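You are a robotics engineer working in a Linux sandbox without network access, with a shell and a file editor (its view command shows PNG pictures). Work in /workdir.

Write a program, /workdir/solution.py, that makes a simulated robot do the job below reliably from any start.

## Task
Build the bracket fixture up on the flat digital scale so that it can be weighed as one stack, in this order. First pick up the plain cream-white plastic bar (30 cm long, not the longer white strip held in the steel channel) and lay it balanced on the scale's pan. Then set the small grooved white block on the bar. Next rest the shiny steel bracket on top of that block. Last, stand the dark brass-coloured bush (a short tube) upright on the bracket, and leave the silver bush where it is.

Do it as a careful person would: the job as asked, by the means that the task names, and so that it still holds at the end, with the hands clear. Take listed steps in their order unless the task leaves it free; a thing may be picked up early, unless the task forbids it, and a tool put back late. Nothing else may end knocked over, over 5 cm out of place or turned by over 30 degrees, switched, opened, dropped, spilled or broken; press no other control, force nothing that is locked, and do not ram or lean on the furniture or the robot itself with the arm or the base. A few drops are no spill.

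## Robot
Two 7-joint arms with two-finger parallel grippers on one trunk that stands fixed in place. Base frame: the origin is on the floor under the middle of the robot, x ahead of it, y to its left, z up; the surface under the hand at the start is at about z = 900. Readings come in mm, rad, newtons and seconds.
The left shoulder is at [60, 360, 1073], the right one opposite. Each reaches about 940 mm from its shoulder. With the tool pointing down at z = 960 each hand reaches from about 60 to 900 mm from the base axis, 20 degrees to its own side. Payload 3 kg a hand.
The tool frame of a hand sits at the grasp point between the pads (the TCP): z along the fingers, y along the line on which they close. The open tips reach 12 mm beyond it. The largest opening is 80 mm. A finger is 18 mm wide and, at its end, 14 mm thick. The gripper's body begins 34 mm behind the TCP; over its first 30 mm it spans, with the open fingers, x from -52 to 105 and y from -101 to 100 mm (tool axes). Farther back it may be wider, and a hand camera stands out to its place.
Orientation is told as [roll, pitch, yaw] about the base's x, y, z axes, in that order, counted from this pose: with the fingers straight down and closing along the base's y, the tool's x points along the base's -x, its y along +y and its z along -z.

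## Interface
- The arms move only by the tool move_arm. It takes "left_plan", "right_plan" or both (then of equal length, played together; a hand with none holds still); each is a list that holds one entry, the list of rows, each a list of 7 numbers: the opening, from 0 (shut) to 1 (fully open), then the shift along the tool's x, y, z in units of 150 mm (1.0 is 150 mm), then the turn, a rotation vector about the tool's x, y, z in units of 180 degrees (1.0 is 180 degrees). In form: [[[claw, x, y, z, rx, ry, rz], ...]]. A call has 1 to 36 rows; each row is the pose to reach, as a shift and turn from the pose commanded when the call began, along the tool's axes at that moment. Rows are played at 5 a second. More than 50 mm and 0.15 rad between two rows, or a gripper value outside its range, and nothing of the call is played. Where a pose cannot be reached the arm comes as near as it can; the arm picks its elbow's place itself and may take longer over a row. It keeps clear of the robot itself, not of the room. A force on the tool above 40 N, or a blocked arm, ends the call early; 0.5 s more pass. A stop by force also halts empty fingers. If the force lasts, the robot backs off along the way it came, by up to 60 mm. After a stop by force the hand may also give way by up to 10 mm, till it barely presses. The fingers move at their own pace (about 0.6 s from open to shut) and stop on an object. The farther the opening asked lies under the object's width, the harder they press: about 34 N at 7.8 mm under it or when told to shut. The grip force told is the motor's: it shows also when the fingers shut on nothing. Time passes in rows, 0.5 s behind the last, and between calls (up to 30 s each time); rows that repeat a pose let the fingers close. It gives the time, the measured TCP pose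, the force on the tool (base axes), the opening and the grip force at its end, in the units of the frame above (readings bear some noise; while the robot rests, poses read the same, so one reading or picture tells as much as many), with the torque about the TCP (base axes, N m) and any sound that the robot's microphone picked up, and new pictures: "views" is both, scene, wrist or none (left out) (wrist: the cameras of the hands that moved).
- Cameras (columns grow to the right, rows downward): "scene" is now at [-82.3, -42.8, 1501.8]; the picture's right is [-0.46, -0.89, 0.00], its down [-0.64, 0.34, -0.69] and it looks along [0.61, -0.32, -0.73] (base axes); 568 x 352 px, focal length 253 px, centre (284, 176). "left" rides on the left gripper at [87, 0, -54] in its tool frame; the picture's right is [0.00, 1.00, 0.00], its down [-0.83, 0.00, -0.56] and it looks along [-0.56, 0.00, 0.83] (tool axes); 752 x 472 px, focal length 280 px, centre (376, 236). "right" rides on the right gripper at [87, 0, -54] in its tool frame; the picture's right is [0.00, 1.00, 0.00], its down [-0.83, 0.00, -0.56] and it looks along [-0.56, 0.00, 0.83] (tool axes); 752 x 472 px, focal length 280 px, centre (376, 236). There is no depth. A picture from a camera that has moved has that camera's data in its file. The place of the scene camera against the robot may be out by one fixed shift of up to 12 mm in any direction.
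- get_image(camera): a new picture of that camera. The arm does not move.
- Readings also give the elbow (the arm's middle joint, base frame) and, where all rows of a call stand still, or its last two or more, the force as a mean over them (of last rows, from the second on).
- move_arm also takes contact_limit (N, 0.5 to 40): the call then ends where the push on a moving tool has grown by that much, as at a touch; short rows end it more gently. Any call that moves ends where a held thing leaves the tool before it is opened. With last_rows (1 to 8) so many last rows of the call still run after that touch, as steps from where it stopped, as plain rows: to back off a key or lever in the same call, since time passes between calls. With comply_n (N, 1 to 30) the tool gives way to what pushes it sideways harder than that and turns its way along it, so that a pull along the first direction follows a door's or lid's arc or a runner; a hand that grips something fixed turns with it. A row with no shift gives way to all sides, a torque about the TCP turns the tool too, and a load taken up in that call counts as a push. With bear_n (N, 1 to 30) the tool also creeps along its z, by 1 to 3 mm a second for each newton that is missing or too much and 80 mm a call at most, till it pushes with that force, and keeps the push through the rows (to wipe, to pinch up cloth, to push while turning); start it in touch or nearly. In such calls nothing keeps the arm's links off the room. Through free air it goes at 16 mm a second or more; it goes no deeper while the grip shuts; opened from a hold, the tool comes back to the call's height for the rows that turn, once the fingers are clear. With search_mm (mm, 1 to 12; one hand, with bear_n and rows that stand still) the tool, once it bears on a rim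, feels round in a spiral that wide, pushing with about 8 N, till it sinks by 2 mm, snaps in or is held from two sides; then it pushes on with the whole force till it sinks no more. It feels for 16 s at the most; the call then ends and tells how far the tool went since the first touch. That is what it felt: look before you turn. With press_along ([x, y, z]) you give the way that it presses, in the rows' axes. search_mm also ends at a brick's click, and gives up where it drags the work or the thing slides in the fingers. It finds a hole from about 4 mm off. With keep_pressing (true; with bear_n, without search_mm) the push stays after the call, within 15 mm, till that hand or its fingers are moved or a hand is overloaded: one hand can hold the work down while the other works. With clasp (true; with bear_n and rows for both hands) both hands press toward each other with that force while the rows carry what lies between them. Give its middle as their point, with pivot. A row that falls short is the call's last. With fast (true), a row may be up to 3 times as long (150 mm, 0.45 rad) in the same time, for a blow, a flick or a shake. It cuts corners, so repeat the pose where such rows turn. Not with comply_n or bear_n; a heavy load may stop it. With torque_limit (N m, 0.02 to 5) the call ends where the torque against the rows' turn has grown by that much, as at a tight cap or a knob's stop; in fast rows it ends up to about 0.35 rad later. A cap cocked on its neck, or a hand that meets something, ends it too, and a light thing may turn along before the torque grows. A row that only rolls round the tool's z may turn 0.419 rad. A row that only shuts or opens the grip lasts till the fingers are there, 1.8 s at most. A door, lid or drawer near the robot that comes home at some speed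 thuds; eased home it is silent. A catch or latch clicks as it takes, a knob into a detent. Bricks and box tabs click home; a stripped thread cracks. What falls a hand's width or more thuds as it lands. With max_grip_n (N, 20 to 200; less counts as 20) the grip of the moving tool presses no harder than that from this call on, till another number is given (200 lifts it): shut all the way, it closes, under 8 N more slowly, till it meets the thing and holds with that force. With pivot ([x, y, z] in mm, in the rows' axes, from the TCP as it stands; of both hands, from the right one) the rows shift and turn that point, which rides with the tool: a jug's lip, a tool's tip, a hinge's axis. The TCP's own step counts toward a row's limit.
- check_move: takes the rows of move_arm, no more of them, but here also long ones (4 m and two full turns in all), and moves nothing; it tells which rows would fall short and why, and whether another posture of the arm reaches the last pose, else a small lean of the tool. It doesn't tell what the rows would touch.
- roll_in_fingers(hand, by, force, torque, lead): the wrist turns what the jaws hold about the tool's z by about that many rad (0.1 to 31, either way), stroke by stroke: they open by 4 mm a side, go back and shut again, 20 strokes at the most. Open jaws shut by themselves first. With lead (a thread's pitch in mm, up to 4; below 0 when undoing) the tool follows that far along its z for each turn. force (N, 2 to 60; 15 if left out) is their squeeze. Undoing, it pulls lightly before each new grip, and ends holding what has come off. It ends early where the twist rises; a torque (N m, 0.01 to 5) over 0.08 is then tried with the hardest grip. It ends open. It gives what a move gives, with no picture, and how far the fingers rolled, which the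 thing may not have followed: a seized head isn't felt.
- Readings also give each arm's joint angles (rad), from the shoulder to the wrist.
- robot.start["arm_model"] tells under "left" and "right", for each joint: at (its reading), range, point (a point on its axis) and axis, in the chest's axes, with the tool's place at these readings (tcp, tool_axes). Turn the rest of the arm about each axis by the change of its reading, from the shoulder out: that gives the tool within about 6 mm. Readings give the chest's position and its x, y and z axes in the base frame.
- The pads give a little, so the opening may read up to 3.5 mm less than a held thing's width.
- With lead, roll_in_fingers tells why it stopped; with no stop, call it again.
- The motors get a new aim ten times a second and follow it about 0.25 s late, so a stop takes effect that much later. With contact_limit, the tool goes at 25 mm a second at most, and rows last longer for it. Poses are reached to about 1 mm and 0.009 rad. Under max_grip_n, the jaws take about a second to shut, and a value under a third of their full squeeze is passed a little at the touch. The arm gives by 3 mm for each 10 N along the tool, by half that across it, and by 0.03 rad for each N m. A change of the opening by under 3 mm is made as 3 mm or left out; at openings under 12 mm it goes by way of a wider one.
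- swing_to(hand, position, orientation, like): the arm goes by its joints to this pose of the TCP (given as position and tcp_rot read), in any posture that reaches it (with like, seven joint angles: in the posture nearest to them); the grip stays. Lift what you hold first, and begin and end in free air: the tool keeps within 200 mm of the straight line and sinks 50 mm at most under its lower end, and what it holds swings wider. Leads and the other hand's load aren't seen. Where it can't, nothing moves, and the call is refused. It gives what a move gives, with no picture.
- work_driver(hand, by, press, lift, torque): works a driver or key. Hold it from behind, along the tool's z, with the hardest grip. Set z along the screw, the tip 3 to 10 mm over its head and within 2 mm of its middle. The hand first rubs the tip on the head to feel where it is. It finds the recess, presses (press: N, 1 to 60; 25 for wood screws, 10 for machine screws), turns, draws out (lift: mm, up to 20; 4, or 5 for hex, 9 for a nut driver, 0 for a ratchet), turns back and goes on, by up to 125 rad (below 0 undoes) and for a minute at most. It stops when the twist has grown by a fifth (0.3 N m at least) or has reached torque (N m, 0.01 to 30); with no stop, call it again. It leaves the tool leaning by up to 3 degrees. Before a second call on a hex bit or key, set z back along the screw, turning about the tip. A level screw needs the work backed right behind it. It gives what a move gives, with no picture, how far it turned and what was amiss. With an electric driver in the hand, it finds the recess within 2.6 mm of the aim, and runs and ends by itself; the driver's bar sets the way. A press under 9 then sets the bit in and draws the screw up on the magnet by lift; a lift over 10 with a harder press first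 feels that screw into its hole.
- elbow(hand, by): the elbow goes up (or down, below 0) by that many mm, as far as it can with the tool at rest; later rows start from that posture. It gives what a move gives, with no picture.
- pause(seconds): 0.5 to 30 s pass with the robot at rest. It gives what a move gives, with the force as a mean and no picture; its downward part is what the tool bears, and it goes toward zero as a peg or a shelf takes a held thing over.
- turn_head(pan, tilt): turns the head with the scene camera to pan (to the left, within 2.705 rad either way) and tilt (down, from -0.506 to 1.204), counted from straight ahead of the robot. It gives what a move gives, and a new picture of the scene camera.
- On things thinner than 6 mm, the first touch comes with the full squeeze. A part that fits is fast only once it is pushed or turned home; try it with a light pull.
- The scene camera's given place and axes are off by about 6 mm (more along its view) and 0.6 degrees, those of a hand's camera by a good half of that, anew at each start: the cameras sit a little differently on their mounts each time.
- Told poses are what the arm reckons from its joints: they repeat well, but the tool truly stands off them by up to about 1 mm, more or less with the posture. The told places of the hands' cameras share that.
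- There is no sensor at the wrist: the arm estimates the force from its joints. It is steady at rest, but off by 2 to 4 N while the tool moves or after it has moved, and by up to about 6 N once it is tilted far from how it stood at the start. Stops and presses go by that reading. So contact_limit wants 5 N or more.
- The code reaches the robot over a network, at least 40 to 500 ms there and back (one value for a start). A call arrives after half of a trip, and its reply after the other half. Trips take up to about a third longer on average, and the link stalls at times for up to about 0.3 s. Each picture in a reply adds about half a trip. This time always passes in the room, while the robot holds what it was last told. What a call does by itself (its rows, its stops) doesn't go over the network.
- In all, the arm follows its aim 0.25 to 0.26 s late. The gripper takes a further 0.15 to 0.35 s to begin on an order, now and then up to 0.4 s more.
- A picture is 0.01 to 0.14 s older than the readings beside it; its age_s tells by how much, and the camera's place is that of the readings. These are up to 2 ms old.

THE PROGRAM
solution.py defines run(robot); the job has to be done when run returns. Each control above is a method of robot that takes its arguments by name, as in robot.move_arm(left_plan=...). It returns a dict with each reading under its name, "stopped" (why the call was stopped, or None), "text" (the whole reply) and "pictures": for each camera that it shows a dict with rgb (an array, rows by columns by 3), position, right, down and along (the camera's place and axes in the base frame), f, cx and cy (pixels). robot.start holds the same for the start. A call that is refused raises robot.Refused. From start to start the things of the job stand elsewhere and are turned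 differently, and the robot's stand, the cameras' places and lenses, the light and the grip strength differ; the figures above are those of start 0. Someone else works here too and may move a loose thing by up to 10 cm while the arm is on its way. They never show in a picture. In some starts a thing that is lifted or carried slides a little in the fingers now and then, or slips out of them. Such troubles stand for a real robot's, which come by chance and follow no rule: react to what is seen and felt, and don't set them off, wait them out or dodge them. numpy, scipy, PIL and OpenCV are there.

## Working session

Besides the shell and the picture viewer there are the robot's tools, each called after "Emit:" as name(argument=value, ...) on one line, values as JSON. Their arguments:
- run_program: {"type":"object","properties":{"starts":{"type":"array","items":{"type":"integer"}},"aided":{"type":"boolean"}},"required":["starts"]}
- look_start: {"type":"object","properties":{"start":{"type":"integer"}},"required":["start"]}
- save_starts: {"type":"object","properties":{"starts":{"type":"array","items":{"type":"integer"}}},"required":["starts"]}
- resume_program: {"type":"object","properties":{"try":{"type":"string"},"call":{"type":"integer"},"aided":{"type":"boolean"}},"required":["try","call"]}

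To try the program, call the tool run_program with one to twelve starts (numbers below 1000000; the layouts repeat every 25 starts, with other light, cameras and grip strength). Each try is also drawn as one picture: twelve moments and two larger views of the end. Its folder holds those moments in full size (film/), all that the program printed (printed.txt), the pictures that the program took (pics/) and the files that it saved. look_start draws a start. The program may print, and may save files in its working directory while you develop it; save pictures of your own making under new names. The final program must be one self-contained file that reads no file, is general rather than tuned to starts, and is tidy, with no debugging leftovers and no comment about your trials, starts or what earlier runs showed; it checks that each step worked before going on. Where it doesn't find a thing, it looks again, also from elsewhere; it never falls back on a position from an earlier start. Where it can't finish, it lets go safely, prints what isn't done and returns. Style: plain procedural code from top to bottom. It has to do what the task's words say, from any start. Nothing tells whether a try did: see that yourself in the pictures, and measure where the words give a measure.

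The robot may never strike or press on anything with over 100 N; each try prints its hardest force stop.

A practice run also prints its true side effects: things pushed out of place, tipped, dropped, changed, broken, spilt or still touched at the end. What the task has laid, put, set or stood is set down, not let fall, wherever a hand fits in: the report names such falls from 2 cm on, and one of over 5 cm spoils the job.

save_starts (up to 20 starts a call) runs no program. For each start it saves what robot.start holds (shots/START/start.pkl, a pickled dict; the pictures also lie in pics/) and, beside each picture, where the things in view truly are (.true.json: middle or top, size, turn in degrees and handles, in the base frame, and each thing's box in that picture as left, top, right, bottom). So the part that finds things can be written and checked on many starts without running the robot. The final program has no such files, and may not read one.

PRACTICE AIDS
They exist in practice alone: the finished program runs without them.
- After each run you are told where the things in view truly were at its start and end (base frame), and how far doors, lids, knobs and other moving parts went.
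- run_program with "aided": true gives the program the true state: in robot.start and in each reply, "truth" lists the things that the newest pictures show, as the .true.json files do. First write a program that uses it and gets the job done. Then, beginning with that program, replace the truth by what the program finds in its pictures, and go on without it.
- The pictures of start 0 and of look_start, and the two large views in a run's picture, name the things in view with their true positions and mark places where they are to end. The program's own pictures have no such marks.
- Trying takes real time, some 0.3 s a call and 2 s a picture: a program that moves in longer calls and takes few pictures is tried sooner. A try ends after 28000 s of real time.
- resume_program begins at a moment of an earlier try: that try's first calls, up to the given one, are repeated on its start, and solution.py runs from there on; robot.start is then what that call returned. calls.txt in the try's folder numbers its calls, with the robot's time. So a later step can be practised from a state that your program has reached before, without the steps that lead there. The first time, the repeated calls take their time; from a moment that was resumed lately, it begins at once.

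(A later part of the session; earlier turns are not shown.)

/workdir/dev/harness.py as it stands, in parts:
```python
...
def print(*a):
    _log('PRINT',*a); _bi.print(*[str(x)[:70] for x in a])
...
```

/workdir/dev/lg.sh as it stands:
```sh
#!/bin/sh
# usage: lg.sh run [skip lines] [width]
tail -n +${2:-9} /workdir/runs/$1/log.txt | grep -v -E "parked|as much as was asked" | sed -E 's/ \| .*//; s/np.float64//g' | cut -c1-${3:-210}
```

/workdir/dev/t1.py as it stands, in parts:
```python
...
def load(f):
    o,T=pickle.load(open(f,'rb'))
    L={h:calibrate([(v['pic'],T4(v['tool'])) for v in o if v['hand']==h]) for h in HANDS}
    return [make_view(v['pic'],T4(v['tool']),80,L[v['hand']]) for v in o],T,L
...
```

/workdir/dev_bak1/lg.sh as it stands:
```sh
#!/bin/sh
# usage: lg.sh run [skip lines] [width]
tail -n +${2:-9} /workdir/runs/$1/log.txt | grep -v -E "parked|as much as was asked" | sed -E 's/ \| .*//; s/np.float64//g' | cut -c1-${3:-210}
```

Emit:
run_program(starts=[0,2,9,14,15,16,23,19], aided=true)

```text
start 0: the program ran to its end; ended at 290 s after 113 calls; force stops 0; side effects: none; picture: runs/012_start0/film.png
truly, at the start (base frame, mm): white bar middle [460.0, -250.0, 1036.0], turned -90.0 degrees; parts scale pan top [488.0, -76.0, 918.0], turned -90.0 degrees; white nest block middle [869.0, 41.0, 913.0], turned -163.0 degrees; steel bracket middle [726.0, -330.0, 917.0], turned -160.0 degrees; brass bush middle [862.0, -84.0, 917.0], turned -173.0 degrees; parts bin middle [470.0, -250.0, 962.0], turned -90.0 degrees; blue reset button middle [695.0, -505.0, 977.0], slid to -0.0 (shut 0.0, open 4.0); green push button middle [695.0, -553.0, 977.0], slid to -0.0 (shut 0.0, open 4.0); parts scale tare button middle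 [384.0, -131.0, 919.0], slid to -0.0 (shut 0.0, open 2.0); yellow weld button middle [695.0, -601.0, 977.0], slid to -0.0 (shut 0.0, open 4.0); parts scale middle [470.0, -76.0, 909.0], turned -90.0 degrees; steel bush middle [690.0, 14.0, 917.0], turned -90.0 degrees
truly, at the end (base frame, mm): white bar middle [481.0, -67.0, 929.0], turned -15.0 degrees; white nest block middle [487.0, -71.0, 953.0], turned 44.0 degrees; steel bracket middle [486.0, -69.0, 983.0], turned 134.0 degrees; brass bush middle [481.0, -61.0, 986.0], turned 49.0 degrees; parts bin middle [470.0, -250.0, 962.0], turned -90.0 degrees; blue reset button middle [695.0, -505.0, 977.0], slid to -0.0 (shut 0.0, open 4.0); green push button middle [695.0, -553.0, 977.0], slid to -0.0 (shut 0.0, open 4.0); yellow weld button middle [695.0, -601.0, 977.0], slid to -0.0 (shut 0.0, open 4.0); white teach button middle [695.0, -649.0, 977.0], slid to -0.0 (shut 0.0, open 4.0)
truly, parts that move: blue reset button slides from 0 (shut) to 4 (open) mm: -0 at the start, -0 to -0 on the way, -0 at the end; green push button slides from 0 (shut) to 4 (open) mm: -0 at the start, -0 to -0 on the way, -0 at the end; parts scale tare button slides from 0 (shut) to 2 (open) mm: -0 at the start, -0 to -0 on the way, -0 at the end; yellow weld button slides from 0 (shut) to 4 (open) mm: -0 at the start, -0 to -0 on the way, -0 at the end; white teach button slides from 0 (shut) to 4 (open) mm: -0 at the start, -0 to -0 on the way, -0 at the end; red main switch turns from 0 (shut) to 90 (open) degrees: 90 at the start, 90 to 90 on the way, 90 at the end; red emergency stop button slides from 0 (shut) to 8 (open) mm: 0 at the start, 0 to 0 on the way, 0 at the end; press ram slides from 0 (shut) to 62 (open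) mm: -0 at the start, -0 to -0 on the way, -0 at the end
The stack stands on the scale.

start 2: the program ran to its end; ended at 317 s after 150 calls; force stops 0; side effects: none; picture: runs/012_start2/film.png
truly, at the start (base frame, mm): white bar middle [410.0, -300.0, 1036.0], turned -90.0 degrees; parts scale pan top [438.0, 144.0, 918.0], turned -90.0 degrees; white nest block middle [616.0, 393.0, 913.0], turned -112.0 degrees; steel bracket middle [591.0, -67.0, 917.0], turned -28.0 degrees; brass bush middle [435.0, -5.0, 917.0], turned 142.0 degrees; parts bin middle [420.0, -300.0, 962.0], turned -90.0 degrees; parts scale middle [420.0, 144.0, 909.0], turned -90.0 degrees; steel bush middle [640.0, 234.0, 917.0], turned -90.0 degrees; parts scale tare button middle [334.0, 89.0, 919.0], slid to -0.0 (shut 0.0, open 2.0); blue reset button middle [645.0, -555.0, 977.0], slid to -0.0 (shut 0.0, open 4.0)
truly, at the end (base frame, mm): white bar middle [455.0, 150.0, 929.0], turned -67.0 degrees; white nest block middle [454.0, 150.0, 953.0], turned -67.0 degrees; steel bracket middle [452.0, 150.0, 983.0], turned -7.0 degrees; brass bush middle [463.0, 149.0, 986.0], turned 163.0 degrees; parts bin middle [420.0, -300.0, 962.0], turned -90.0 degrees; blue reset button middle [645.0, -555.0, 977.0], slid to -0.0 (shut 0.0, open 4.0); green push button middle [645.0, -603.0, 977.0], slid to -0.0 (shut 0.0, open 4.0); yellow weld button middle [645.0, -651.0, 977.0], slid to -0.0 (shut 0.0, open 4.0); white teach button middle [645.0, -699.0, 977.0], slid to -0.0 (shut 0.0, open 4.0); sponge middle [600.0, 720.0, 916.0]
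truly, parts that move: parts scale tare button slides from 0 (shut) to 2 (open) mm: -0 at the start, -0 to -0 on the way, -0 at the end; blue reset button slides from 0 (shut) to 4 (open) mm: -0 at the start, -0 to -0 on the way, -0 at the end; green push button slides from 0 (shut) to 4 (open) mm: -0 at the start, -0 to -0 on the way, -0 at the end; press ram slides from 0 (shut) to 62 (open) mm: -0 at the start, -0 to -0 on the way, -0 at the end; yellow weld button slides from 0 (shut) to 4 (open) mm: -0 at the start, -0 to -0 on the way, -0 at the end; white teach button slides from 0 (shut) to 4 (open) mm: -0 at the start, -0 to -0 on the way, -0 at the end; red main switch turns from 0 (shut) to 90 (open) degrees: 90 at the start, 90 to 90 on the way, 90 at the end; red emergency stop button slides from 0 (shut) to 8 (open) mm: 0 at the start, 0 to 0 on the way, 0 at the end
Trying again: the scale isn't where it was
Trying again: the bush isn't where it was
Trying again: the bush isn't where it was
The stack stands on the scale.

start 9: the program ran to its end; ended at 220 s after 93 calls; force stops 0; side effects: none; picture: runs/012_start9/film.png
truly, at the start (base frame, mm): white bar middle [410.0, -350.0, 1036.0], turned -90.0 degrees; parts scale pan top [517.0, -20.0, 918.0], turned -90.0 degrees; white nest block middle [547.0, 333.0, 913.0], turned -9.0 degrees; steel bracket middle [906.0, -77.0, 917.0], turned -121.0 degrees; brass bush middle [661.0, -201.0, 917.0], turned 24.0 degrees; parts bin middle [420.0, -350.0, 962.0], turned -90.0 degrees; parts scale middle [499.0, -20.0, 909.0], turned -90.0 degrees; steel bush middle [719.0, 70.0, 917.0], turned -90.0 degrees; parts scale tare button middle [413.0, -75.0, 919.0], slid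 to -0.0 (shut 0.0, open 2.0); nut middle [858.0, -305.0, 918.0], turned -90.0 degrees; nut middle [858.0, -349.0, 918.0], turned -50.0 degrees
truly, at the end (base frame, mm): white bar middle [518.0, -10.0, 929.0], turned -68.0 degrees; parts scale pan top [517.0, -20.0, 918.0], turned -90.0 degrees; white nest block middle [519.0, -11.0, 953.0], turned -68.0 degrees; steel bracket middle [517.0, -18.0, 983.0], turned -121.0 degrees; brass bush middle [513.0, -25.0, 986.0], turned 50.0 degrees; parts bin middle [420.0, -350.0, 962.0], turned -90.0 degrees; blue reset button middle [645.0, -605.0, 977.0], slid to -0.0 (shut 0.0, open 4.0); green push button middle [645.0, -653.0, 977.0], slid to -0.0 (shut 0.0, open 4.0); sponge middle [600.0, 670.0, 916.0]
truly, parts that move: parts scale tare button slides from 0 (shut) to 2 (open) mm: -0 at the start, -0 to -0 on the way, -0 at the end; blue reset button slides from 0 (shut) to 4 (open) mm: -0 at the start, -0 to -0 on the way, -0 at the end; green push button slides from 0 (shut) to 4 (open) mm: -0 at the start, -0 to -0 on the way, -0 at the end; yellow weld button slides from 0 (shut) to 4 (open) mm: -0 at the start, -0 to -0 on the way, -0 at the end; white teach button slides from 0 (shut) to 4 (open) mm: -0 at the start, -0 to -0 on the way, -0 at the end; red emergency stop button slides from 0 (shut) to 8 (open) mm: 0 at the start, 0 to 0 on the way, 0 at the end; press ram slides from 0 (shut) to 62 (open) mm: -0 at the start, -0 to -0 on the way, -0 at the end
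The stack stands on the scale.

start 14: the program ran to its end; ended at 265 s after 131 calls; force stops 0; side effects: none; picture: runs/012_start14/film.png
truly, at the start (base frame, mm): white bar middle [310.0, -50.0, 1036.0], turned -90.0 degrees; parts scale pan top [428.0, 280.0, 918.0], turned -90.0 degrees; white nest block middle [567.0, 442.0, 913.0], turned -3.0 degrees; steel bracket middle [863.0, 175.0, 917.0], turned 76.0 degrees; brass bush middle [520.0, 133.0, 917.0], turned -103.0 degrees; parts scale middle [410.0, 280.0, 909.0], turned -90.0 degrees; nut middle [758.0, -49.0, 918.0], turned -50.0 degrees; nut middle [758.0, -5.0, 918.0], turned -90.0 degrees; blue reset button middle [545.0, -305.0, 977.0], slid to -0.0 (shut 0.0, open 4.0); press ram middle [820.0, -320.0, 1120.0], slid to -0.0 (shut 0.0, open 62.0); nut middle [782.0, -27.0, 918.0], turned -70.0 degrees; steel parts dish middle [773.0, -25.0, 921.0], turned -90.0 degrees; parts scale tare button middle [324.0, 225.0, 919.0], slid to -0.0 (shut 0.0, open 2.0); steel bush middle [630.0, 370.0, 917.0], turned -90.0 degrees; green push button middle [545.0, -353.0, 977.0], slid to -0.0 (shut 0.0, open 4.0); parts bin middle [320.0, -50.0, 962.0], turned -90.0 degrees
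truly, at the end (base frame, mm): white bar middle [431.0, 277.0, 929.0], turned -83.0 degrees; parts scale pan top [428.0, 280.0, 918.0], turned -90.0 degrees; white nest block middle [432.0, 274.0, 953.0], turned -83.0 degrees; steel bracket middle [430.0, 275.0, 983.0], turned 97.0 degrees; brass bush middle [431.0, 283.0, 986.0], turned -97.0 degrees; red main switch middle [540.0, -525.0, 981.0], turned to 90.0 degrees (shut 0.0, open 90.0); red air valve middle [534.0, -704.0, 1051.0], turned to 90.0 degrees (shut 0.0, open 90.0); white teach button middle [545.0, -449.0, 977.0], slid to -0.0 (shut 0.0, open 4.0); black second-hand button middle [465.0, -675.0, 957.0], slid to -0.0 (shut 0.0, open 4.0); yellow weld button middle [545.0, -401.0, 977.0], slid to -0.0 (shut 0.0, open 4.0); green push button middle [545.0, -353.0, 977.0], slid to -0.0 (shut 0.0, open 4.0); black pressure knob middle [534.0, -776.0, 1055.0], turned to 180.0 degrees (shut 0.0, open 240.0); red emergency stop button middle [628.0, -525.0, 998.0], slid to 0.0 (shut 0.0, open 8.0); blue reset button middle [545.0, -305.0, 977.0], slid to -0.0 (shut 0.0, open 4.0); parts scale middle [410.0, 280.0, 909.0], turned -90.0 degrees; parts scale tare button middle [324.0, 225.0, 919.0], slid to -0.0 (shut 0.0, open 2.0)
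truly, parts that move: blue reset button slides from 0 (shut) to 4 (open) mm: -0 at the start, -0 to -0 on the way, -0 at the end; press ram slides from 0 (shut) to 62 (open) mm: -0 at the start, -0 to -0 on the way, -0 at the end; parts scale tare button slides from 0 (shut) to 2 (open) mm: -0 at the start, -0 to -0 on the way, -0 at the end; green push button slides from 0 (shut) to 4 (open) mm: -0 at the start, -0 to -0 on the way, -0 at the end; yellow weld button slides from 0 (shut) to 4 (open) mm: -0 at the start, -0 to -0 on the way, -0 at the end; white teach button slides from 0 (shut) to 4 (open) mm: -0 at the start, -0 to -0 on the way, -0 at the end; press lever turns from 0 (shut) to 115 (open) degrees: -0 at the start, -0 to -0 on the way, -0 at the end; red emergency stop button slides from 0 (shut) to 8 (open) mm: 0 at the start, 0 to 0 on the way, 0 at the end
Trying again: stopped in row 4 (left hand): the held thing left the tool; the comman
The stack stands on the scale.

start 15: the program ran to its end; ended at 371 s after 160 calls; force stops 0; side effects: none; picture: runs/012_start15/film.png
truly, at the start (base frame, mm): white bar middle [460.0, -350.0, 1036.0], turned -90.0 degrees; parts scale pan top [488.0, -94.0, 918.0], turned -90.0 degrees; white nest block middle [844.0, -17.0, 913.0], turned -52.0 degrees; steel bracket middle [733.0, -403.0, 917.0], turned -80.0 degrees; brass bush middle [789.0, 102.0, 917.0], turned -166.0 degrees; parts bin middle [470.0, -350.0, 962.0], turned -90.0 degrees; blue reset button middle [695.0, -605.0, 977.0], slid to -0.0 (shut 0.0, open 4.0); parts scale tare button middle [384.0, -149.0, 919.0], slid to -0.0 (shut 0.0, open 2.0); parts scale middle [470.0, -94.0, 909.0], turned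 -90.0 degrees; green push button middle [695.0, -653.0, 977.0], slid to -0.0 (shut 0.0, open 4.0); steel bush middle [690.0, -4.0, 917.0], turned -90.0 degrees; yellow weld button middle [695.0, -701.0, 977.0], slid to -0.0 (shut 0.0, open 4.0)
truly, at the end (base frame, mm): white bar middle [479.0, -99.0, 929.0], turned -16.0 degrees; parts scale pan top [488.0, -94.0, 918.0], turned -90.0 degrees; white nest block middle [619.0, -56.0, 937.0], turned -16.0 degrees; steel bracket middle [733.0, -403.0, 917.0], turned -80.0 degrees; brass bush middle [789.0, 102.0, 917.0], turned -168.0 degrees; parts bin middle [470.0, -350.0, 962.0], turned -90.0 degrees; blue reset button middle [695.0, -605.0, 977.0], slid to -0.0 (shut 0.0, open 4.0); green push button middle [695.0, -653.0, 977.0], slid to -0.0 (shut 0.0, open 4.0)
truly, parts that move: blue reset button slides from 0 (shut) to 4 (open) mm: -0 at the start, -0 to -0 on the way, -0 at the end; parts scale tare button slides from 0 (shut) to 2 (open) mm: -0 at the start, -0 to -0 on the way, -0 at the end; green push button slides from 0 (shut) to 4 (open) mm: -0 at the start, -0 to -0 on the way, -0 at the end; yellow weld button slides from 0 (shut) to 4 (open) mm: -0 at the start, -0 to -0 on the way, -0 at the end; white teach button slides from 0 (shut) to 4 (open) mm: -0 at the start, -0 to -0 on the way, -0 at the end; red main switch turns from 0 (shut) to 90 (open) degrees: 90 at the start, 90 to 90 on the way, 90 at the end; red emergency stop button slides from 0 (shut) to 8 (open) mm: 0 at the start, 0 to 0 on the way, 0 at the end
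Trying again: a hand fell short of its aim
Trying again: a hand fell short of its aim
Trying again: the hand met something on its way to the block
Trying again: stopped in row 10 (left hand): the held thing left the tool; the comma
Trying again: stopped in row 16 (left hand): the held thing left the tool; the comma
Trying again: the block isn't where it was
Trying again: the block isn't where it was
Trying again: the block isn't where it was
Trying again: the block isn't where it was
Not done: block, bracket, bush

start 16: the program ran to its end; ended at 271 s after 113 calls; force stops 0; side effects: none; picture: runs/012_start16/film.png
truly, at the start (base frame, mm): white bar middle [460.0, -300.0, 1036.0], turned -90.0 degrees; parts scale pan top [488.0, -33.0, 918.0], turned -90.0 degrees; white nest block middle [660.0, 216.0, 913.0], turned 17.0 degrees; steel bracket middle [835.0, -77.0, 917.0], turned 144.0 degrees; brass bush middle [615.0, -27.0, 917.0], turned 148.0 degrees; parts bin middle [470.0, -300.0, 962.0], turned -90.0 degrees; blue reset button middle [695.0, -555.0, 977.0], slid to -0.0 (shut 0.0, open 4.0); steel bush middle [690.0, 57.0, 917.0], turned -90.0 degrees; green push button middle [695.0, -603.0, 977.0], slid to -0.0 (shut 0.0, open 4.0); parts scale middle [470.0, -33.0, 909.0], turned -90.0 degrees; yellow weld button middle [695.0, -651.0, 977.0], slid to -0.0 (shut 0.0, open 4.0)
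truly, at the end (base frame, mm): white bar middle [480.0, -34.0, 929.0], turned -15.0 degrees; parts scale pan top [488.0, -33.0, 918.0], turned -90.0 degrees; white nest block middle [481.0, -35.0, 953.0], turned -14.0 degrees; steel bracket middle [481.0, -36.0, 983.0], turned 165.0 degrees; brass bush middle [473.0, -31.0, 986.0], turned 129.0 degrees; parts bin middle [470.0, -300.0, 962.0], turned -90.0 degrees; blue reset button middle [695.0, -555.0, 977.0], slid to -0.0 (shut 0.0, open 4.0); green push button middle [695.0, -603.0, 977.0], slid to -0.0 (shut 0.0, open 4.0); yellow weld button middle [695.0, -651.0, 977.0], slid to -0.0 (shut 0.0, open 4.0)
truly, parts that move: blue reset button slides from 0 (shut) to 4 (open) mm: -0 at the start, -0 to -0 on the way, -0 at the end; green push button slides from 0 (shut) to 4 (open) mm: -0 at the start, -0 to -0 on the way, -0 at the end; yellow weld button slides from 0 (shut) to 4 (open) mm: -0 at the start, -0 to -0 on the way, -0 at the end; parts scale tare button slides from 0 (shut) to 2 (open) mm: -0 at the start, -0 to -0 on the way, -0 at the end; white teach button slides from 0 (shut) to 4 (open) mm: -0 at the start, -0 to -0 on the way, -0 at the end; red main switch turns from 0 (shut) to 90 (open) degrees: 90 at the start, 90 to 90 on the way, 90 at the end; red emergency stop button slides from 0 (shut) to 8 (open) mm: 0 at the start, 0 to 0 on the way, 0 at the end
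The stack stands on the scale.

start 23: the program ran to its end; ended at 335 s after 155 calls; force stops 0; side effects: none; picture: runs/012_start23/film.png
truly, at the start (base frame, mm): white bar middle [460.0, -300.0, 1036.0], turned -90.0 degrees; parts scale pan top [488.0, 79.0, 918.0], turned -90.0 degrees; white nest block middle [851.0, 418.0, 913.0], turned 171.0 degrees; steel bracket middle [555.0, -83.0, 917.0], turned -2.0 degrees; brass bush middle [807.0, 262.0, 917.0], turned 167.0 degrees; parts bin middle [470.0, -300.0, 962.0], turned -90.0 degrees; parts scale tare button middle [384.0, 24.0, 919.0], slid to -0.0 (shut 0.0, open 2.0); parts scale middle [470.0, 79.0, 909.0], turned -90.0 degrees; steel bush middle [690.0, 169.0, 917.0], turned -90.0 degrees
truly, at the end (base frame, mm): white bar middle [496.0, 78.0, 929.0], turned -68.0 degrees; white nest block middle [495.0, 86.0, 953.0], turned 113.0 degrees; steel bracket middle [493.0, 86.0, 983.0], turned -8.0 degrees; brass bush middle [506.0, 85.0, 986.0], turned 97.0 degrees; parts bin middle [470.0, -300.0, 962.0], turned -90.0 degrees; blue reset button middle [695.0, -555.0, 977.0], slid to -0.0 (shut 0.0, open 4.0); green push button middle [695.0, -603.0, 977.0], slid to -0.0 (shut 0.0, open 4.0); yellow weld button middle [695.0, -651.0, 977.0], slid to -0.0 (shut 0.0, open 4.0)
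truly, parts that move: parts scale tare button slides from 0 (shut) to 2 (open) mm: -0 at the start, -0 to -0 on the way, -0 at the end; blue reset button slides from 0 (shut) to 4 (open) mm: -0 at the start, -0 to -0 on the way, -0 at the end; green push button slides from 0 (shut) to 4 (open) mm: -0 at the start, -0 to -0 on the way, -0 at the end; yellow weld button slides from 0 (shut) to 4 (open) mm: -0 at the start, -0 to -0 on the way, -0 at the end; white teach button slides from 0 (shut) to 4 (open) mm: -0 at the start, -0 to -0 on the way, -0 at the end; red main switch turns from 0 (shut) to 90 (open) degrees: 90 at the start, 90 to 90 on the way, 90 at the end; red emergency stop button slides from 0 (shut) to 8 (open) mm: 0 at the start, 0 to 0 on the way, 0 at the end
Trying again: something is under the block
Trying again: the bush isn't where it was
The stack stands on the scale.

start 19: the program ran to its end; ended at 365 s after 192 calls; force stops 0; side effects: none; picture: runs/012_start19/film.png
truly, at the start (base frame, mm): white bar middle [460.0, -350.0, 1036.0], turned -90.0 degrees; parts scale pan top [488.0, -103.0, 918.0], turned -90.0 degrees; white nest block middle [772.0, 161.0, 913.0], turned 98.0 degrees; steel bracket middle [786.0, -355.0, 917.0], turned -94.0 degrees; brass bush middle [616.0, -195.0, 917.0], turned 30.0 degrees; parts bin middle [470.0, -350.0, 962.0], turned -90.0 degrees; blue reset button middle [695.0, -605.0, 977.0], slid to -0.0 (shut 0.0, open 4.0); green push button middle [695.0, -653.0, 977.0], slid to -0.0 (shut 0.0, open 4.0); parts scale middle [470.0, -103.0, 909.0], turned -90.0 degrees; steel bush middle [690.0, -13.0, 917.0], turned -90.0 degrees; yellow weld button middle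 [695.0, -701.0, 977.0], slid to -0.0 (shut 0.0, open 4.0); parts scale tare button middle [384.0, -158.0, 919.0], slid to -0.0 (shut 0.0, open 2.0)
truly, at the end (base frame, mm): white bar middle [480.0, -93.0, 929.0], turned -7.0 degrees; parts scale pan top [488.0, -103.0, 918.0], turned -90.0 degrees; white nest block middle [485.0, -93.0, 953.0], turned 7.0 degrees; steel bracket middle [486.0, -94.0, 983.0], turned -68.0 degrees; brass bush middle [484.0, -104.0, 986.0], turned -70.0 degrees; parts bin middle [470.0, -350.0, 962.0], turned -90.0 degrees; blue reset button middle [695.0, -605.0, 977.0], slid to -0.0 (shut 0.0, open 4.0); green push button middle [695.0, -653.0, 977.0], slid to -0.0 (shut 0.0, open 4.0)
truly, parts that move: blue reset button slides from 0 (shut) to 4 (open) mm: -0 at the start, -0 to -0 on the way, -0 at the end; green push button slides from 0 (shut) to 4 (open) mm: -0 at the start, -0 to -0 on the way, -0 at the end; yellow weld button slides from 0 (shut) to 4 (open) mm: -0 at the start, -0 to -0 on the way, -0 at the end; parts scale tare button slides from 0 (shut) to 2 (open) mm: -0 at the start, -0 to -0 on the way, -0 at the end; white teach button slides from 0 (shut) to 4 (open) mm: -0 at the start, -0 to -0 on the way, -0 at the end; red main switch turns from 0 (shut) to 90 (open) degrees: 90 at the start, 90 to 90 on the way, 90 at the end; red emergency stop button slides from 0 (shut) to 8 (open) mm: 0 at the start, 0 to 0 on the way, 0 at the end; press ram slides from 0 (shut) to 62 (open) mm: -0 at the start, -0 to -0 on the way, -0 at the end
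Trying again: a hand fell short of its aim
While letting go: a hand fell short of its aim
While letting go: a hand fell short of its aim
While letting go: a hand fell short of its aim
Trying again: no hand can take the bracket to its place
While letting go: a hand fell short of its aim
Trying again: stopped in row 5 (right hand): the held thing left the tool; the comma
Trying again: stopped in row 11 (right hand): the held thing left the tool; the comm
The stack stands on the scale.
```

```bash
cd /workdir && echo 15; dev/lg.sh 012_start15 20 200 | grep -v carried | head -48
```

```text
15
[32 85s] find bar True (485.5,-97.4,918.0 y-15 t0) err [ 5.5 -0.4  0. ] true y-15.0 t90 z[918.0, 940.0] :: (485.5,-97.4,918.0 y-15 t0) 0.58/0.78
[35 94s] transfer block left grip [-34.   0.  18.] lean 24 w 60 tool (823.6,8.1,917.6 y-52 t24) goal (485.5,-97.4,940.0 y-15 t0) stretch 685.0 clear -4.0 87.0
[38 102s] find block True (845.6,-18.9,900.0 y-53 t0) err [ 1.6 -1.9  0. ] true y-52.0 t0 z[900.0, 926.0] :: (845.6,-18.9,900.0 y-53 t0) 0.47/0.77
[40 105s] move: left hand out of reach, approached as far as the arm can: row 5 (row 5: joint 1 at its end (1 is at the shoulder); short by 5.0 mm ([814.9, 20.0, 950.9], [1.0, 1.6, -1.0], 79.9)
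[40 105s] PRINT Trying again: a hand fell short of its aim
[45 115s] transfer block left grip [-34.   0.  18.] lean 42 w 60 tool (824.9,8.1,917.9 y127 t42) goal (485.5,-97.4,940.0 y-150 t0) stretch 652.0 clear 4.0 111.0
[47 124s] move: left hand out of reach, approached as far as the arm can: row 13 (row 13: joint 1, 7 at its end (1 is at the shoulder); short by 2 ([780.4, 103.1, 1007.0], [0.6, 2.7, 1.0], 79.9)
[47 124s] PRINT Trying again: a hand fell short of its aim
[52 135s] transfer block left grip [-34.   0.  18.] lean 42 w 60 tool (824.9,8.1,917.9 y127 t42) goal (485.5,-97.4,940.0 y-150 t0) stretch 652.0 clear 4.0 111.0
[55 145s] find block True (844.5,-15.4,900.0 y-53 t0) err [0.5 1.6 0. ] true y-52.0 t0 z[900.0, 926.0] :: (844.5,-15.4,900.0 y-53 t0) 0.56/0.77
[57 149s] PRINT Trying again: the hand met something on its way to the block
[62 161s] transfer block left grip [-18.   0.  18.] lean 24 w 60 tool (833.5,-1.1,917.6 y-53 t24) goal (485.5,-97.4,940.0 y-15 t0) stretch 698.0 clear -5.0 83.0
[65 170s] find block True (846.3,-18.9,900.0 y-53 t0) err [ 2.3 -1.9  0. ] true y-52.0 t0 z[900.0, 926.0] :: (846.3,-18.9,900.0 y-53 t0) 0.50/0.77
[68 176s] shut 59.9
[68 176s] picked block width 59.9
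[69 179s] move: stopped in row 10 (left hand): the held thing left the tool; the commanded pose is now the measured one ([737.7, -27.9, 993.3], [1.4, 0.3, -0.2], 0.0)
[69 179s] PRINT Trying again: stopped in row 10 (left hand): the held thing left the tool; the commanded pose is now the measured one
[69 179s] release block (750.7,-39.9,976.0 y-42 t0) [1.4, 0.3, -0.2]
[81 204s] find block True (779.1,-30.8,900.0 y-46 t0) err [ 0.1 -0.8  0. ] true y-46.0 t0 z[900.0, 926.0] :: (779.1,-30.8,900.0 y-46 t0) 0.55/0.91
[82 204s] transfer block left grip [-34.   0.  17.] lean 12 w 60 tool (755.6,-6.2,916.6 y-46 t12) goal (485.5,-97.4,940.0 y-15 t0) stretch 660.0 clear 6.0 85.0
[85 213s] find block True (781.5,-31.3,900.0 y-47 t0) err [ 2.5 -1.3  0. ] true y-46.0 t0 z[900.0, 926.0] :: (781.5,-31.3,900.0 y-47 t0) 0.52/0.77
[88 219s] shut 59.9
[88 219s] picked block width 59.9
[89 223s] move: stopped in row 16 (left hand): the held thing left the tool; the commanded pose is now the measured one ([547.0, -63.1, 976.7], [-0.5, 0.8, -0.5], 11.1)
[89 223s] PRINT Trying again: stopped in row 16 (left hand): the held thing left the tool; the commanded pose is now the measured one
[91 226s] release block (577.5,-77.6,937.4 y-24 t0) [0.8, 0.5, 0.7]
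[104 253s] find block True (623.8,-53.9,900.0 y-22 t0) err [  4.8   2.1 -24. ] true y-16.0 t35 z[900.0, 973.0] :: (623.8,-53.9,900.0 y-22 t0) 0.35/0.65
[105 253s] transfer block right grip [34.  0. 15.] lean 0 w 60 tool (655.4,-66.4,915.0 y-22 t0) goal (485.5,-97.4,940.0 y-15 t0) stretch 578.0 clear -9.0 66.0
[108 262s] find block False ('true', [619.0, -56.0, 937.0]) :: (588.2,-86.5,940.0 y74 t0) 0.12/0.73
[108 262s] PRINT Trying again: the block isn't where it was
[120 285s] find block True (625.2,-55.8,900.0 y-18 t0) err [  6.2   0.2 -24. ] true y-16.0 t35 z[900.0, 973.0] :: (625.2,-55.8,900.0 y-18 t0) 0.36/0.66
[121 285s] transfer block right grip [34.  0. 15.] lean 0 w 60 tool (657.6,-66.2,915.0 y-18 t0) goal (485.5,-97.4,940.0 y-15 t0) stretch 580.0 clear -3.0 66.0
[124 294s] find block False ('true', [619.0, -56.0, 937.0]) :: (588.0,-87.8,940.0 y74 t0) 0.12/0.73
[124 294s] PRINT Trying again: the block isn't where it was
[136 317s] find block True (624.2,-55.5,900.0 y-18 t0) err [  5.2   0.5 -24. ] true y-16.0 t35 z[900.0, 973.0] :: (624.2,-55.5,900.0 y-18 t0) 0.36/0.66
[137 317s] transfer block right grip [34.  0. 15.] lean 0 w 60 tool (656.5,-66.0,915.0 y-18 t0) goal (485.5,-97.4,940.0 y-15 t0) stretch 579.0 clear -5.0 66.0
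[140 327s] find block False ('true', [619.0, -56.0, 937.0]) :: (588.0,-87.8,940.0 y74 t0) 0.12/0.73
[140 327s] PRINT Trying again: the block isn't where it was
[152 352s] find block True (624.4,-55.2,900.0 y-18 t0) err [  5.4   0.8 -24. ] true y-16.0 t35 z[900.0, 973.0] :: (624.4,-55.2,900.0 y-18 t0) 0.35/0.67
[153 352s] transfer block right grip [34.  0. 15.] lean 0 w 60 tool (656.7,-65.6,915.0 y-18 t0) goal (485.5,-97.4,940.0 y-15 t0) stretch 579.0 clear -4.0 66.0
[156 361s] find block False ('true', [619.0, -56.0, 937.0]) :: (587.0,-88.1,940.0 y74 t0) 0.12/0.73
[156 361s] PRINT Trying again: the block isn't where it was
[160 371s] PRINT Not done: block, bracket, bush
[160 371s] end, real 584
```

View /workdir/runs/012_start15/film/11_371s.png

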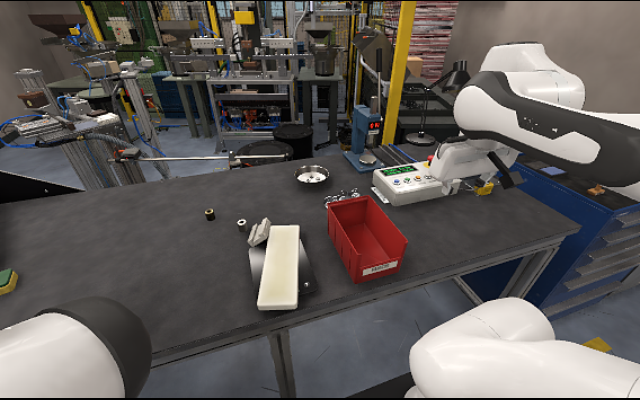

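```bash
cd /workdir && echo 19; dev/lg.sh 012_start19 9 190 | grep -v -E "carried|^.{0,14}shut|other fits" | sed -E 's/ :: \([^)]*\)//' | head -44; grep -h parked runs/012_start19/log.txt runs/012_start15/log.txt | cut -c1-170 | head -16
```

```text
19
[15 48s] bar goal (479.7,-94.2,918.0 y172 t0) [0, 1] 8 pan (487.7,-102.2,918.0 y-0 t0)
[18 54s] find bar True (459.9,-352.1,1025.0 y-90 t0) err [-0.1 -2.1  0. ] true y-90.0 t90 z[1025.0, 1047.0] 0.66/0.82
[19 54s] bar goal (479.7,-94.2,918.0 y172 t0) [0, 1] 8 pan (487.7,-102.2,918.0 y-0 t0)
[26 76s] cradle  err [0.7 0.8 1. ] true y-7.0 t90 z[1075.0, 1106.0] [[-6.2, 3.6, -3.7], [7.3, -4.2, -3.8]]
[26 76s] find scale True (471.6,-102.7,900.0 y0 t0) err [1.6 0.3 0. ] true y-90.0 t0 z[900.0, 918.0] 0.52/0.56
[28 83s] leave bar ([326.3, -74.6, 916.7], [-6.0, 1.6, -1.3]) ([634.3, -115.6, 918.2], [7.6, -4.1, -4.9])
[32 89s] find bar True (482.0,-93.4,918.0 y-8 t0) err [ 2.  -0.4  0. ] true y-7.0 t90 z[918.0, 940.0] 0.57/0.79
[35 97s] check: left hand would fall short: row 33, 34, 35 (row 33: joint 7 at its end (1 is at the shoulder); short by 3.0 mm and 1.082 rad; another posture of the a
[36 97s] transfer block left grip [ 0.  0. 16.] lean 6 w 60 tool (771.5,162.4,915.9 y-82 t6) goal (482.0,-93.4,940.0 y-173 t0) stretch 644.0 clear 131.0 78.0
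[39 105s] find block True (772.6,160.3,900.0 y-81 t0) err [ 0.6 -0.7  0. ] true y98.0 t0 z[900.0, 926.0] 0.56/0.77
[42 112s] picked block width 59.8
[45 118s] hold block w 59.8 change (1.2,0.4,-0.2 y1 t2) nominal  err [-0.5 -0.1  0.4] true y8.0 t0 z[964.0, 991.0] fit  err [-1.6 -0.2  0.2] 0.25/0.22
[46 120s] move: left hand out of reach, approached as far as the arm can: row 2 (row 2: joint 1 at its end (1 is at the shoulder); short by 6.0 mm ([485.0, -92.4, 975.0], [2.6, -0.3, -1.0], 
[46 120s] PRINT Trying again: a hand fell short of its aim
[48 123s] release block (483.4,-93.6,940.5 y-172 t1) [1.6, -0.1, -0.7]
[50 126s] move: left hand out of reach, approached as far as the arm can: row 4 (row 4: joint 1 at its end (1 is at the shoulder); short by 10.0 m ([489.8, -92.0, 985.8], [3.3, -1.7, -0.4], 
[50 126s] PRINT While letting go: a hand fell short of its aim
[52 129s] move: left hand out of reach, approached as far as the arm can: row 4 (row 4: joint 1 at its end (1 is at the shoulder); short by 8.0 mm ([493.2, -90.7, 1010.6], [1.6, 1.0, -0.8], 
[52 129s] PRINT While letting go: a hand fell short of its aim
[54 132s] move: left hand out of reach, approached as far as the arm can: row 3 (row 3: joint 1 at its end (1 is at the shoulder); short by 10.0 m ([496.6, -89.6, 1031.7], [2.8, -0.3, 0.4], 
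[54 132s] PRINT While letting go: a hand fell short of its aim
[55 132s] check: right hand would fall short: row 25, 26, 27, 28, 29, 30, 31, 32, 33, 34, 35 (row 25: the arm would meet the other arm; short by 25.0 mm and 0.017 rad;
[56 132s] check: right hand would fall short: row 25, 26, 27, 28, 29, 30, 31, 32, 33, 34, 35 (row 25: the arm would meet the other arm; short by 10.0 mm and 0.017 rad;
[57 132s] check: right hand would fall short: row 24, 25, 26, 27, 28, 29, 30, 31, 32, 33, 34, 35 (row 24: the arm would meet the other arm; short by 12.0 mm and 0.017 
[58 132s] check: right hand would fall short: row 24, 25, 26, 27, 28, 29, 30, 31, 32, 33, 34, 35 (row 24: the arm would meet the other arm; short by 12.0 mm and 0.017 
[59 132s] check: right hand would fall short: row 25, 26, 27, 28, 29, 30, 31, 32, 33, 34, 35 (row 25: the arm would meet the other arm; short by 10.0 mm and 0.017 rad;
[60 132s] check: right hand would fall short: row 25, 26, 27, 28, 29, 30, 31, 32, 33, 34, 35 (row 25: the arm would meet the other arm; short by 35.0 mm and 0.052 rad;
[61 132s] check: right hand would fall short: row 25, 26, 27, 28, 29, 30, 31, 32, 33, 34, 35 (row 25: the arm would meet the other arm; short by 10.0 mm and 0.017 rad;
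[62 132s] check: right hand would fall short: row 25, 26, 27, 28, 29, 30, 31, 32, 33, 34, 35 (row 25: the arm would meet the other arm; short by 20.0 mm and 0.052 rad;
[63 132s] check: right hand would fall short: row 24, 25, 26, 27, 28, 29, 30, 31, 32, 33, 34, 35 (row 24: the arm would meet the other arm; short by 23.0 mm and 0.017 
[64 132s] check: right hand would fall short: row 24, 25, 26, 27, 28, 29, 30, 31, 32, 33, 34, 35 (row 24: the arm would meet the other arm; short by 23.0 mm and 0.035 
[65 132s] check: right hand would fall short: row 25, 26, 27, 28, 29, 30, 31, 32, 33, 34, 35 (row 25: the arm would meet the other arm; short by 23.0 mm and 0.035 rad;
[66 132s] check: right hand would fall short: row 25, 26, 27, 28, 29, 30, 31, 32, 33, 34, 35 (row 25: the arm would meet the other arm; short by 23.0 mm and 0.052 rad;
[67 132s] check: right hand would fall short: row 25, 26, 27, 28, 29, 30, 31, 32, 33, 34, 35 (row 25: the arm would meet the other arm; short by 21.0 mm and 0.017 rad;
[68 132s] check: right hand would fall short: row 27, 28, 29, 30, 31, 32, 33, 34, 35 (row 27: the arm would meet the other arm; short by 20.0 mm and 0.017 rad; no clea
[69 132s] check: right hand would fall short: row 26, 27, 28, 29, 30, 31, 32, 33, 34, 35 (row 26: the arm would meet the other arm; short by 20.0 mm and 0.035 rad; no 
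[70 132s] check: right hand would fall short: row 27, 28, 29, 30, 31, 32, 33, 34, 35 (row 27: the arm would meet the other arm; short by 19.0 mm and 0.035 rad; no clea
[71 132s] check: right hand would fall short: row 28, 29, 30, 31, 32, 33, 34, 35 (row 28: the arm would meet the other arm; short by 6.0 mm and 0.0 rad; no clear postu
[72 132s] check: right hand would fall short: row 25, 26, 27, 28, 29, 30, 31, 32, 33, 34, 35 (row 25: the arm would meet the other arm; short by 9.0 mm and 0.0 rad; no
[73 132s] check: right hand would fall short: row 25, 26, 27, 28, 29, 30, 31, 32, 33, 34, 35 (row 25: the arm would meet the other arm; short by 26.0 mm and 0.035 rad;
[74 132s] check: right hand would fall short: row 24, 25, 26, 27, 28, 29, 30, 31, 32, 33, 34, 35 (row 24: the arm would meet the other arm; short by 38.0 mm and 0.052 
[75 132s] check: right hand would fall short: row 24, 25, 26, 27, 28, 29, 30, 31, 32, 33, 34, 35 (row 24: the arm would meet the other arm; short by 28.0 mm and 0.035 
[76 132s] check: right hand would fall short: row 32, 33, 34, 35 (row 32: the arm would meet the other arm; short by 20.0 mm and 0.017 rad; no clear posture reaches th
[77 132s] check: right hand would fall short: row 32, 33, 34, 35 (row 32: the arm would meet the other arm; short by 17.0 mm and 0.017 rad; no clear posture reaches th
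[14 48s] parked [([0.2, -0.9, -0.5, 2.4, -0.4, 1.6, -0.1], [-133.0, 442.0, 1323.0]), ([-0.2, -0.8, -0.2, 2.4, -0.2, 1.5, -0.4], [-110.0, -339.0, 1351.0])]
[34 97s] parked [([0.5, -1.1, -0.6, 2.4, -0.6, 1.7, 0.1], [-128.0, 530.0, 1278.0]), ([-0.3, -0.8, -0.2, 2.4, -0.1, 1.5, -0.4], [-104.0, -330.0, 1354.0])]
[108 164s] parked [([0.7, -1.2, -0.7, 2.4, -0.6, 1.8, 0.2], [-115.0, 568.0, 1254.0]), ([-0.3, -0.8, -0.2, 2.4, -0.1, 1.5, -0.4], [-104.0, -330.0, 1354.0])]
[120 192s] parked [([0.7, -1.2, -0.7, 2.4, -0.6, 1.8, 0.2], [-115.0, 567.0, 1255.0]), ([-0.3, -0.8, -0.2, 2.4, -0.1, 1.5, -0.4], [-105.0, -324.0, 1352.0])]
[128 208s] parked [([0.7, -1.2, -0.7, 2.4, -0.6, 1.8, 0.2], [-116.0, 566.0, 1256.0]), ([-0.2, -0.8, -0.2, 2.4, -0.2, 1.5, -0.4], [-111.0, -340.0, 1350.0])]
[140 243s] parked [([0.7, -1.2, -0.7, 2.4, -0.6, 1.8, 0.2], [-116.0, 565.0, 1256.0]), ([-0.2, -0.8, -0.2, 2.4, -0.1, 1.5, -0.4], [-111.0, -336.0, 1350.0])]
[148 258s] parked [([0.7, -1.2, -0.7, 2.4, -0.6, 1.8, 0.2], [-116.0, 565.0, 1257.0]), ([-0.2, -0.8, -0.2, 2.4, -0.2, 1.5, -0.3], [-116.0, -350.0, 1348.0])]
[165 312s] parked [([0.7, -1.2, -0.7, 2.4, -0.6, 1.8, 0.2], [-116.0, 564.0, 1257.0]), ([-0.3, -0.8, -0.2, 2.4, -0.1, 1.5, -0.4], [-104.0, -324.0, 1353.0])]
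[184 351s] parked [([0.7, -1.2, -0.7, 2.4, -0.6, 1.8, 0.2], [-117.0, 564.0, 1257.0]), ([-0.1, -0.8, -0.3, 2.4, -0.2, 1.5, -0.3], [-121.0, -378.0, 1344.0])]
[192 365s] parked [([0.7, -1.2, -0.7, 2.4, -0.6, 1.8, 0.2], [-117.0, 563.0, 1258.0]), ([-0.0, -0.9, -0.4, 2.4, -0.3, 1.5, -0.2], [-127.0, -388.0, 1339.0])]
[14 46s] parked [([0.3, -0.9, -0.5, 2.4, -0.4, 1.6, -0.1], [-135.0, 460.0, 1315.0]), ([-0.2, -0.8, -0.3, 2.4, -0.2, 1.5, -0.3], [-114.0, -351.0, 1349.0])]
[34 94s] parked [([0.6, -1.1, -0.6, 2.4, -0.6, 1.7, 0.1], [-125.0, 536.0, 1276.0]), ([0.0, -0.9, -0.4, 2.4, -0.3, 1.5, -0.2], [-128.0, -400.0, 1337.0])]
[44 115s] parked [([1.0, -1.4, -0.7, 2.3, -0.8, 2.1, 0.5], [-49.0, 651.0, 1174.0]), ([0.0, -0.9, -0.4, 2.4, -0.3, 1.5, -0.2], [-128.0, -400.0, 1337.0])]
[51 135s] parked [([1.9, 0.9, -2.7, 2.4, 0.4, 1.6, -0.9], [29.0, 154.0, 1324.0]), ([0.0, -0.9, -0.4, 2.4, -0.3, 1.5, -0.2], [-128.0, -400.0, 1337.0])]
[61 161s] parked [([1.9, 0.9, -2.7, 2.4, 0.4, 1.6, -1.0], [33.0, 153.0, 1324.0]), ([0.1, -0.9, -0.4, 2.4, -0.3, 1.6, -0.2], [-129.0, -404.0, 1336.0])]
[73 189s] parked [([1.9, 0.9, -2.7, 2.4, 0.4, 1.6, -1.0], [34.0, 152.0, 1324.0]), ([0.1, -0.9, -0.4, 2.4, -0.3, 1.6, -0.2], [-129.0, -403.0, 1336.0])]
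```

```bash
cd /workdir && cat > dev/jj.py <<'E'
import pickle,sys,numpy as np
J=pickle.load(open(f'runs/{sys.argv[1]}/J.pkl','rb')); h=sys.argv[2]; last=None; n=0
for r in J:
    q=np.array(r[h+'_joint angles'])
    if last is None or np.abs(q-last).max()>.25:
        print(np.round(r[h+'_position']).astype(int).tolist(),np.round(r[h+'_tcp_rot'],1).tolist(),q.round(1).tolist(),np.round(r[h+'_elbow']).astype(int).tolist()); last=q; n+=1
        if n>=int(sys.argv[3]): break
E
python3 dev/jj.py 012_start19 left 22; echo; python3 dev/jj.py 012_start15 left 24 | tail -15; python3 - <<'E'
import pickle,glob,numpy as np
for f in sorted(glob.glob('/workdir/runs/012*/J.pkl')):
    J=pickle.load(open(f,'rb'))
    print(f[14:25],*[(h[0],np.array([r[h+'_joint angles'] for r in J])[:,[0,2]].min(0).round(1),np.array([r[h+'_joint angles'] for r in J])[:,[0,2]].max(0).round(1)) for h in('left','right')])
E
```

```text
[476, 92, 1278] [0.0, 0.0, 0.0] [0.4, -0.2, 0.1, 1.7, 0.0, 1.6, 0.6] [77, 341, 1399]
[444, 480, 1259] [0.0, 0.2, 0.0] [0.2, -0.4, -0.3, 1.9, -0.2, 1.8, -0.2] [25, 393, 1396]
[596, 299, 1206] [0.0, 0.0, -0.0] [0.3, -0.1, -0.2, 1.8, -0.0, 1.4, 0.1] [119, 357, 1394]
[568, -60, 1206] [-0.0, 0.0, 0.0] [0.6, 0.4, 0.1, 1.2, -0.0, 1.5, 0.7] [206, 245, 1342]
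[394, 200, 1250] [0.0, 0.3, -0.0] [0.5, -0.4, -0.1, 2.0, 0.1, 1.9, 0.4] [28, 382, 1397]
[329, 520, 1200] [-0.0, 0.0, 0.0] [0.2, -0.9, -0.5, 2.4, -0.4, 1.6, -0.1] [-133, 442, 1323]
[463, -174, 1126] [0.0, -0.4, -1.6] [1.1, 0.2, -0.2, 1.8, 0.4, 0.9, -0.9] [142, 247, 1368]
[350, -93, 1070] [0.0, -0.4, -0.6] [1.2, -0.2, -0.2, 2.4, -0.3, 0.6, 0.6] [82, 342, 1398]
[326, -74, 1070] [-0.0, -0.4, -0.1] [1.1, -0.2, -0.0, 2.4, -0.5, 0.8, 1.3] [68, 347, 1399]
[326, -74, 958] [-0.0, -0.4, -0.1] [1.1, -0.0, 0.0, 2.5, -0.6, 0.5, 1.5] [99, 292, 1390]
[329, 519, 1202] [0.0, -0.0, 0.0] [0.5, -1.1, -0.6, 2.4, -0.6, 1.7, 0.1] [-129, 531, 1278]
[743, 190, 986] [0.0, -0.1, -1.3] [2.6, -0.9, -2.0, 1.5, -0.8, 1.2, -0.7] [325, 447, 1243]
[492, -77, 979] [0.0, -0.1, -2.9] [2.8, -1.0, -1.7, 1.8, -0.9, 1.3, -1.6] [338, 371, 1244]
[485, -93, 956] [-0.0, -0.1, -3.0] [2.9, -1.2, -1.6, 1.8, -1.1, 1.5, -1.6] [371, 364, 1173]
[500, -88, 1048] [-0.0, -0.1, -3.0] [2.9, -1.0, -1.6, 1.7, -0.9, 1.5, -1.7] [337, 355, 1246]
[391, 306, 1048] [-0.0, -0.0, -1.1] [1.2, -1.1, -0.9, 2.7, -0.8, 1.4, -0.2] [25, 627, 1258]
[331, 521, 1199] [-0.0, 0.0, -0.0] [0.7, -1.2, -0.7, 2.4, -0.6, 1.8, 0.2] [-115, 568, 1254]

[330, -56, 958] [-0.0, -0.4, -0.3] [1.1, -0.1, -0.1, 2.5, -0.6, 0.4, 1.3] [96, 307, 1393]
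[331, 519, 1201] [-0.0, 0.0, -0.0] [0.6, -1.1, -0.6, 2.4, -0.6, 1.7, 0.1] [-125, 536, 1276]
[687, 154, 988] [-0.0, -0.3, -0.7] [2.4, -0.6, -2.0, 1.9, -0.6, 0.7, 0.0] [268, 440, 1312]
[806, 32, 979] [0.0, -0.4, -0.9] [2.9, -1.2, -2.0, 1.2, -1.0, 1.0, -0.2] [373, 373, 1167]
[815, 20, 951] [0.0, -0.4, -0.9] [2.9, -1.5, -1.6, 1.1, -1.5, 1.2, -0.1] [386, 370, 1091]
[382, 465, 1156] [-0.0, -0.0, -0.1] [1.2, -1.4, -0.8, 2.4, -0.9, 1.9, 0.5] [-11, 664, 1170]
[666, 279, 971] [0.0, 0.4, 1.4] [2.0, -1.1, -1.7, 1.9, -0.7, 1.1, 1.9] [259, 577, 1214]
[780, 103, 1007] [0.0, 0.7, 2.1] [2.9, -0.7, -2.4, 1.7, 0.2, 0.5, 2.1] [310, 378, 1283]
[465, 397, 1064] [-0.0, 0.2, 0.6] [2.2, 0.4, -2.4, 2.4, 0.4, 1.3, 0.2] [61, 271, 1387]
[328, 519, 1199] [0.0, -0.0, 0.0] [1.9, 0.9, -2.7, 2.4, 0.4, 1.6, -0.9] [29, 154, 1324]
[665, 279, 969] [0.0, 0.4, 1.4] [1.0, 0.8, -1.2, 1.8, 1.1, 1.5, 0.8] [253, 196, 1279]
[798, 46, 970] [0.0, 0.7, 2.2] [1.1, 1.0, -1.0, 1.5, 1.7, 0.9, 1.7] [258, 139, 1209]
[590, 364, 976] [-0.0, 0.3, 1.0] [1.1, 0.7, -1.4, 2.0, 0.9, 1.4, 0.3] [221, 206, 1312]
[330, 519, 1202] [0.0, 0.0, 0.0] [1.9, 0.9, -2.7, 2.4, 0.4, 1.6, -1.0] [33, 153, 1324]
[702, 140, 995] [0.0, -0.3, -0.7] [1.3, 0.7, -1.1, 1.8, 1.0, 0.9, -1.0] [197, 171, 1301]
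012_start0/ ('l', array([ 0.1, -1.8]), array([2.9, 0.3])) ('r', array([-0.2, -1.9]), array([2.7, 0.4]))
012_start14 ('l', array([-0.6, -1.2]), array([1. , 0.7])) ('r', array([ 0., -2.]), array([2.9, 0.2]))
012_start15 ('l', array([ 0.3, -2.7]), array([2.9, 0.1])) ('r', array([-0.2, -1.1]), array([1. , 0.4]))
012_start16 ('l', array([-0.1, -0.8]), array([1.3, 0.5])) ('r', array([-0.1, -1.1]), array([1.1, 0.3]))
012_start19 ('l', array([ 0.2, -2.1]), array([2.9, 0.1])) ('r', array([-0.4, -0.4]), array([0.5, 0.5]))
012_start2/ ('l', array([-0.4, -0.6]), array([0.9, 0.6])) ('r', array([-0.4, -0.2]), array([0.8, 0.5]))
012_start23 ('l', array([-0.7, -0.5]), array([0.8, 1.1])) ('r', array([-0. , -1.2]), array([1.4, 0.3]))
012_start9/ ('l', array([-0.2, -0.4]), array([0.9, 0.3])) ('r', array([-0.2, -1.1]), array([1.3, 0.4]))
```

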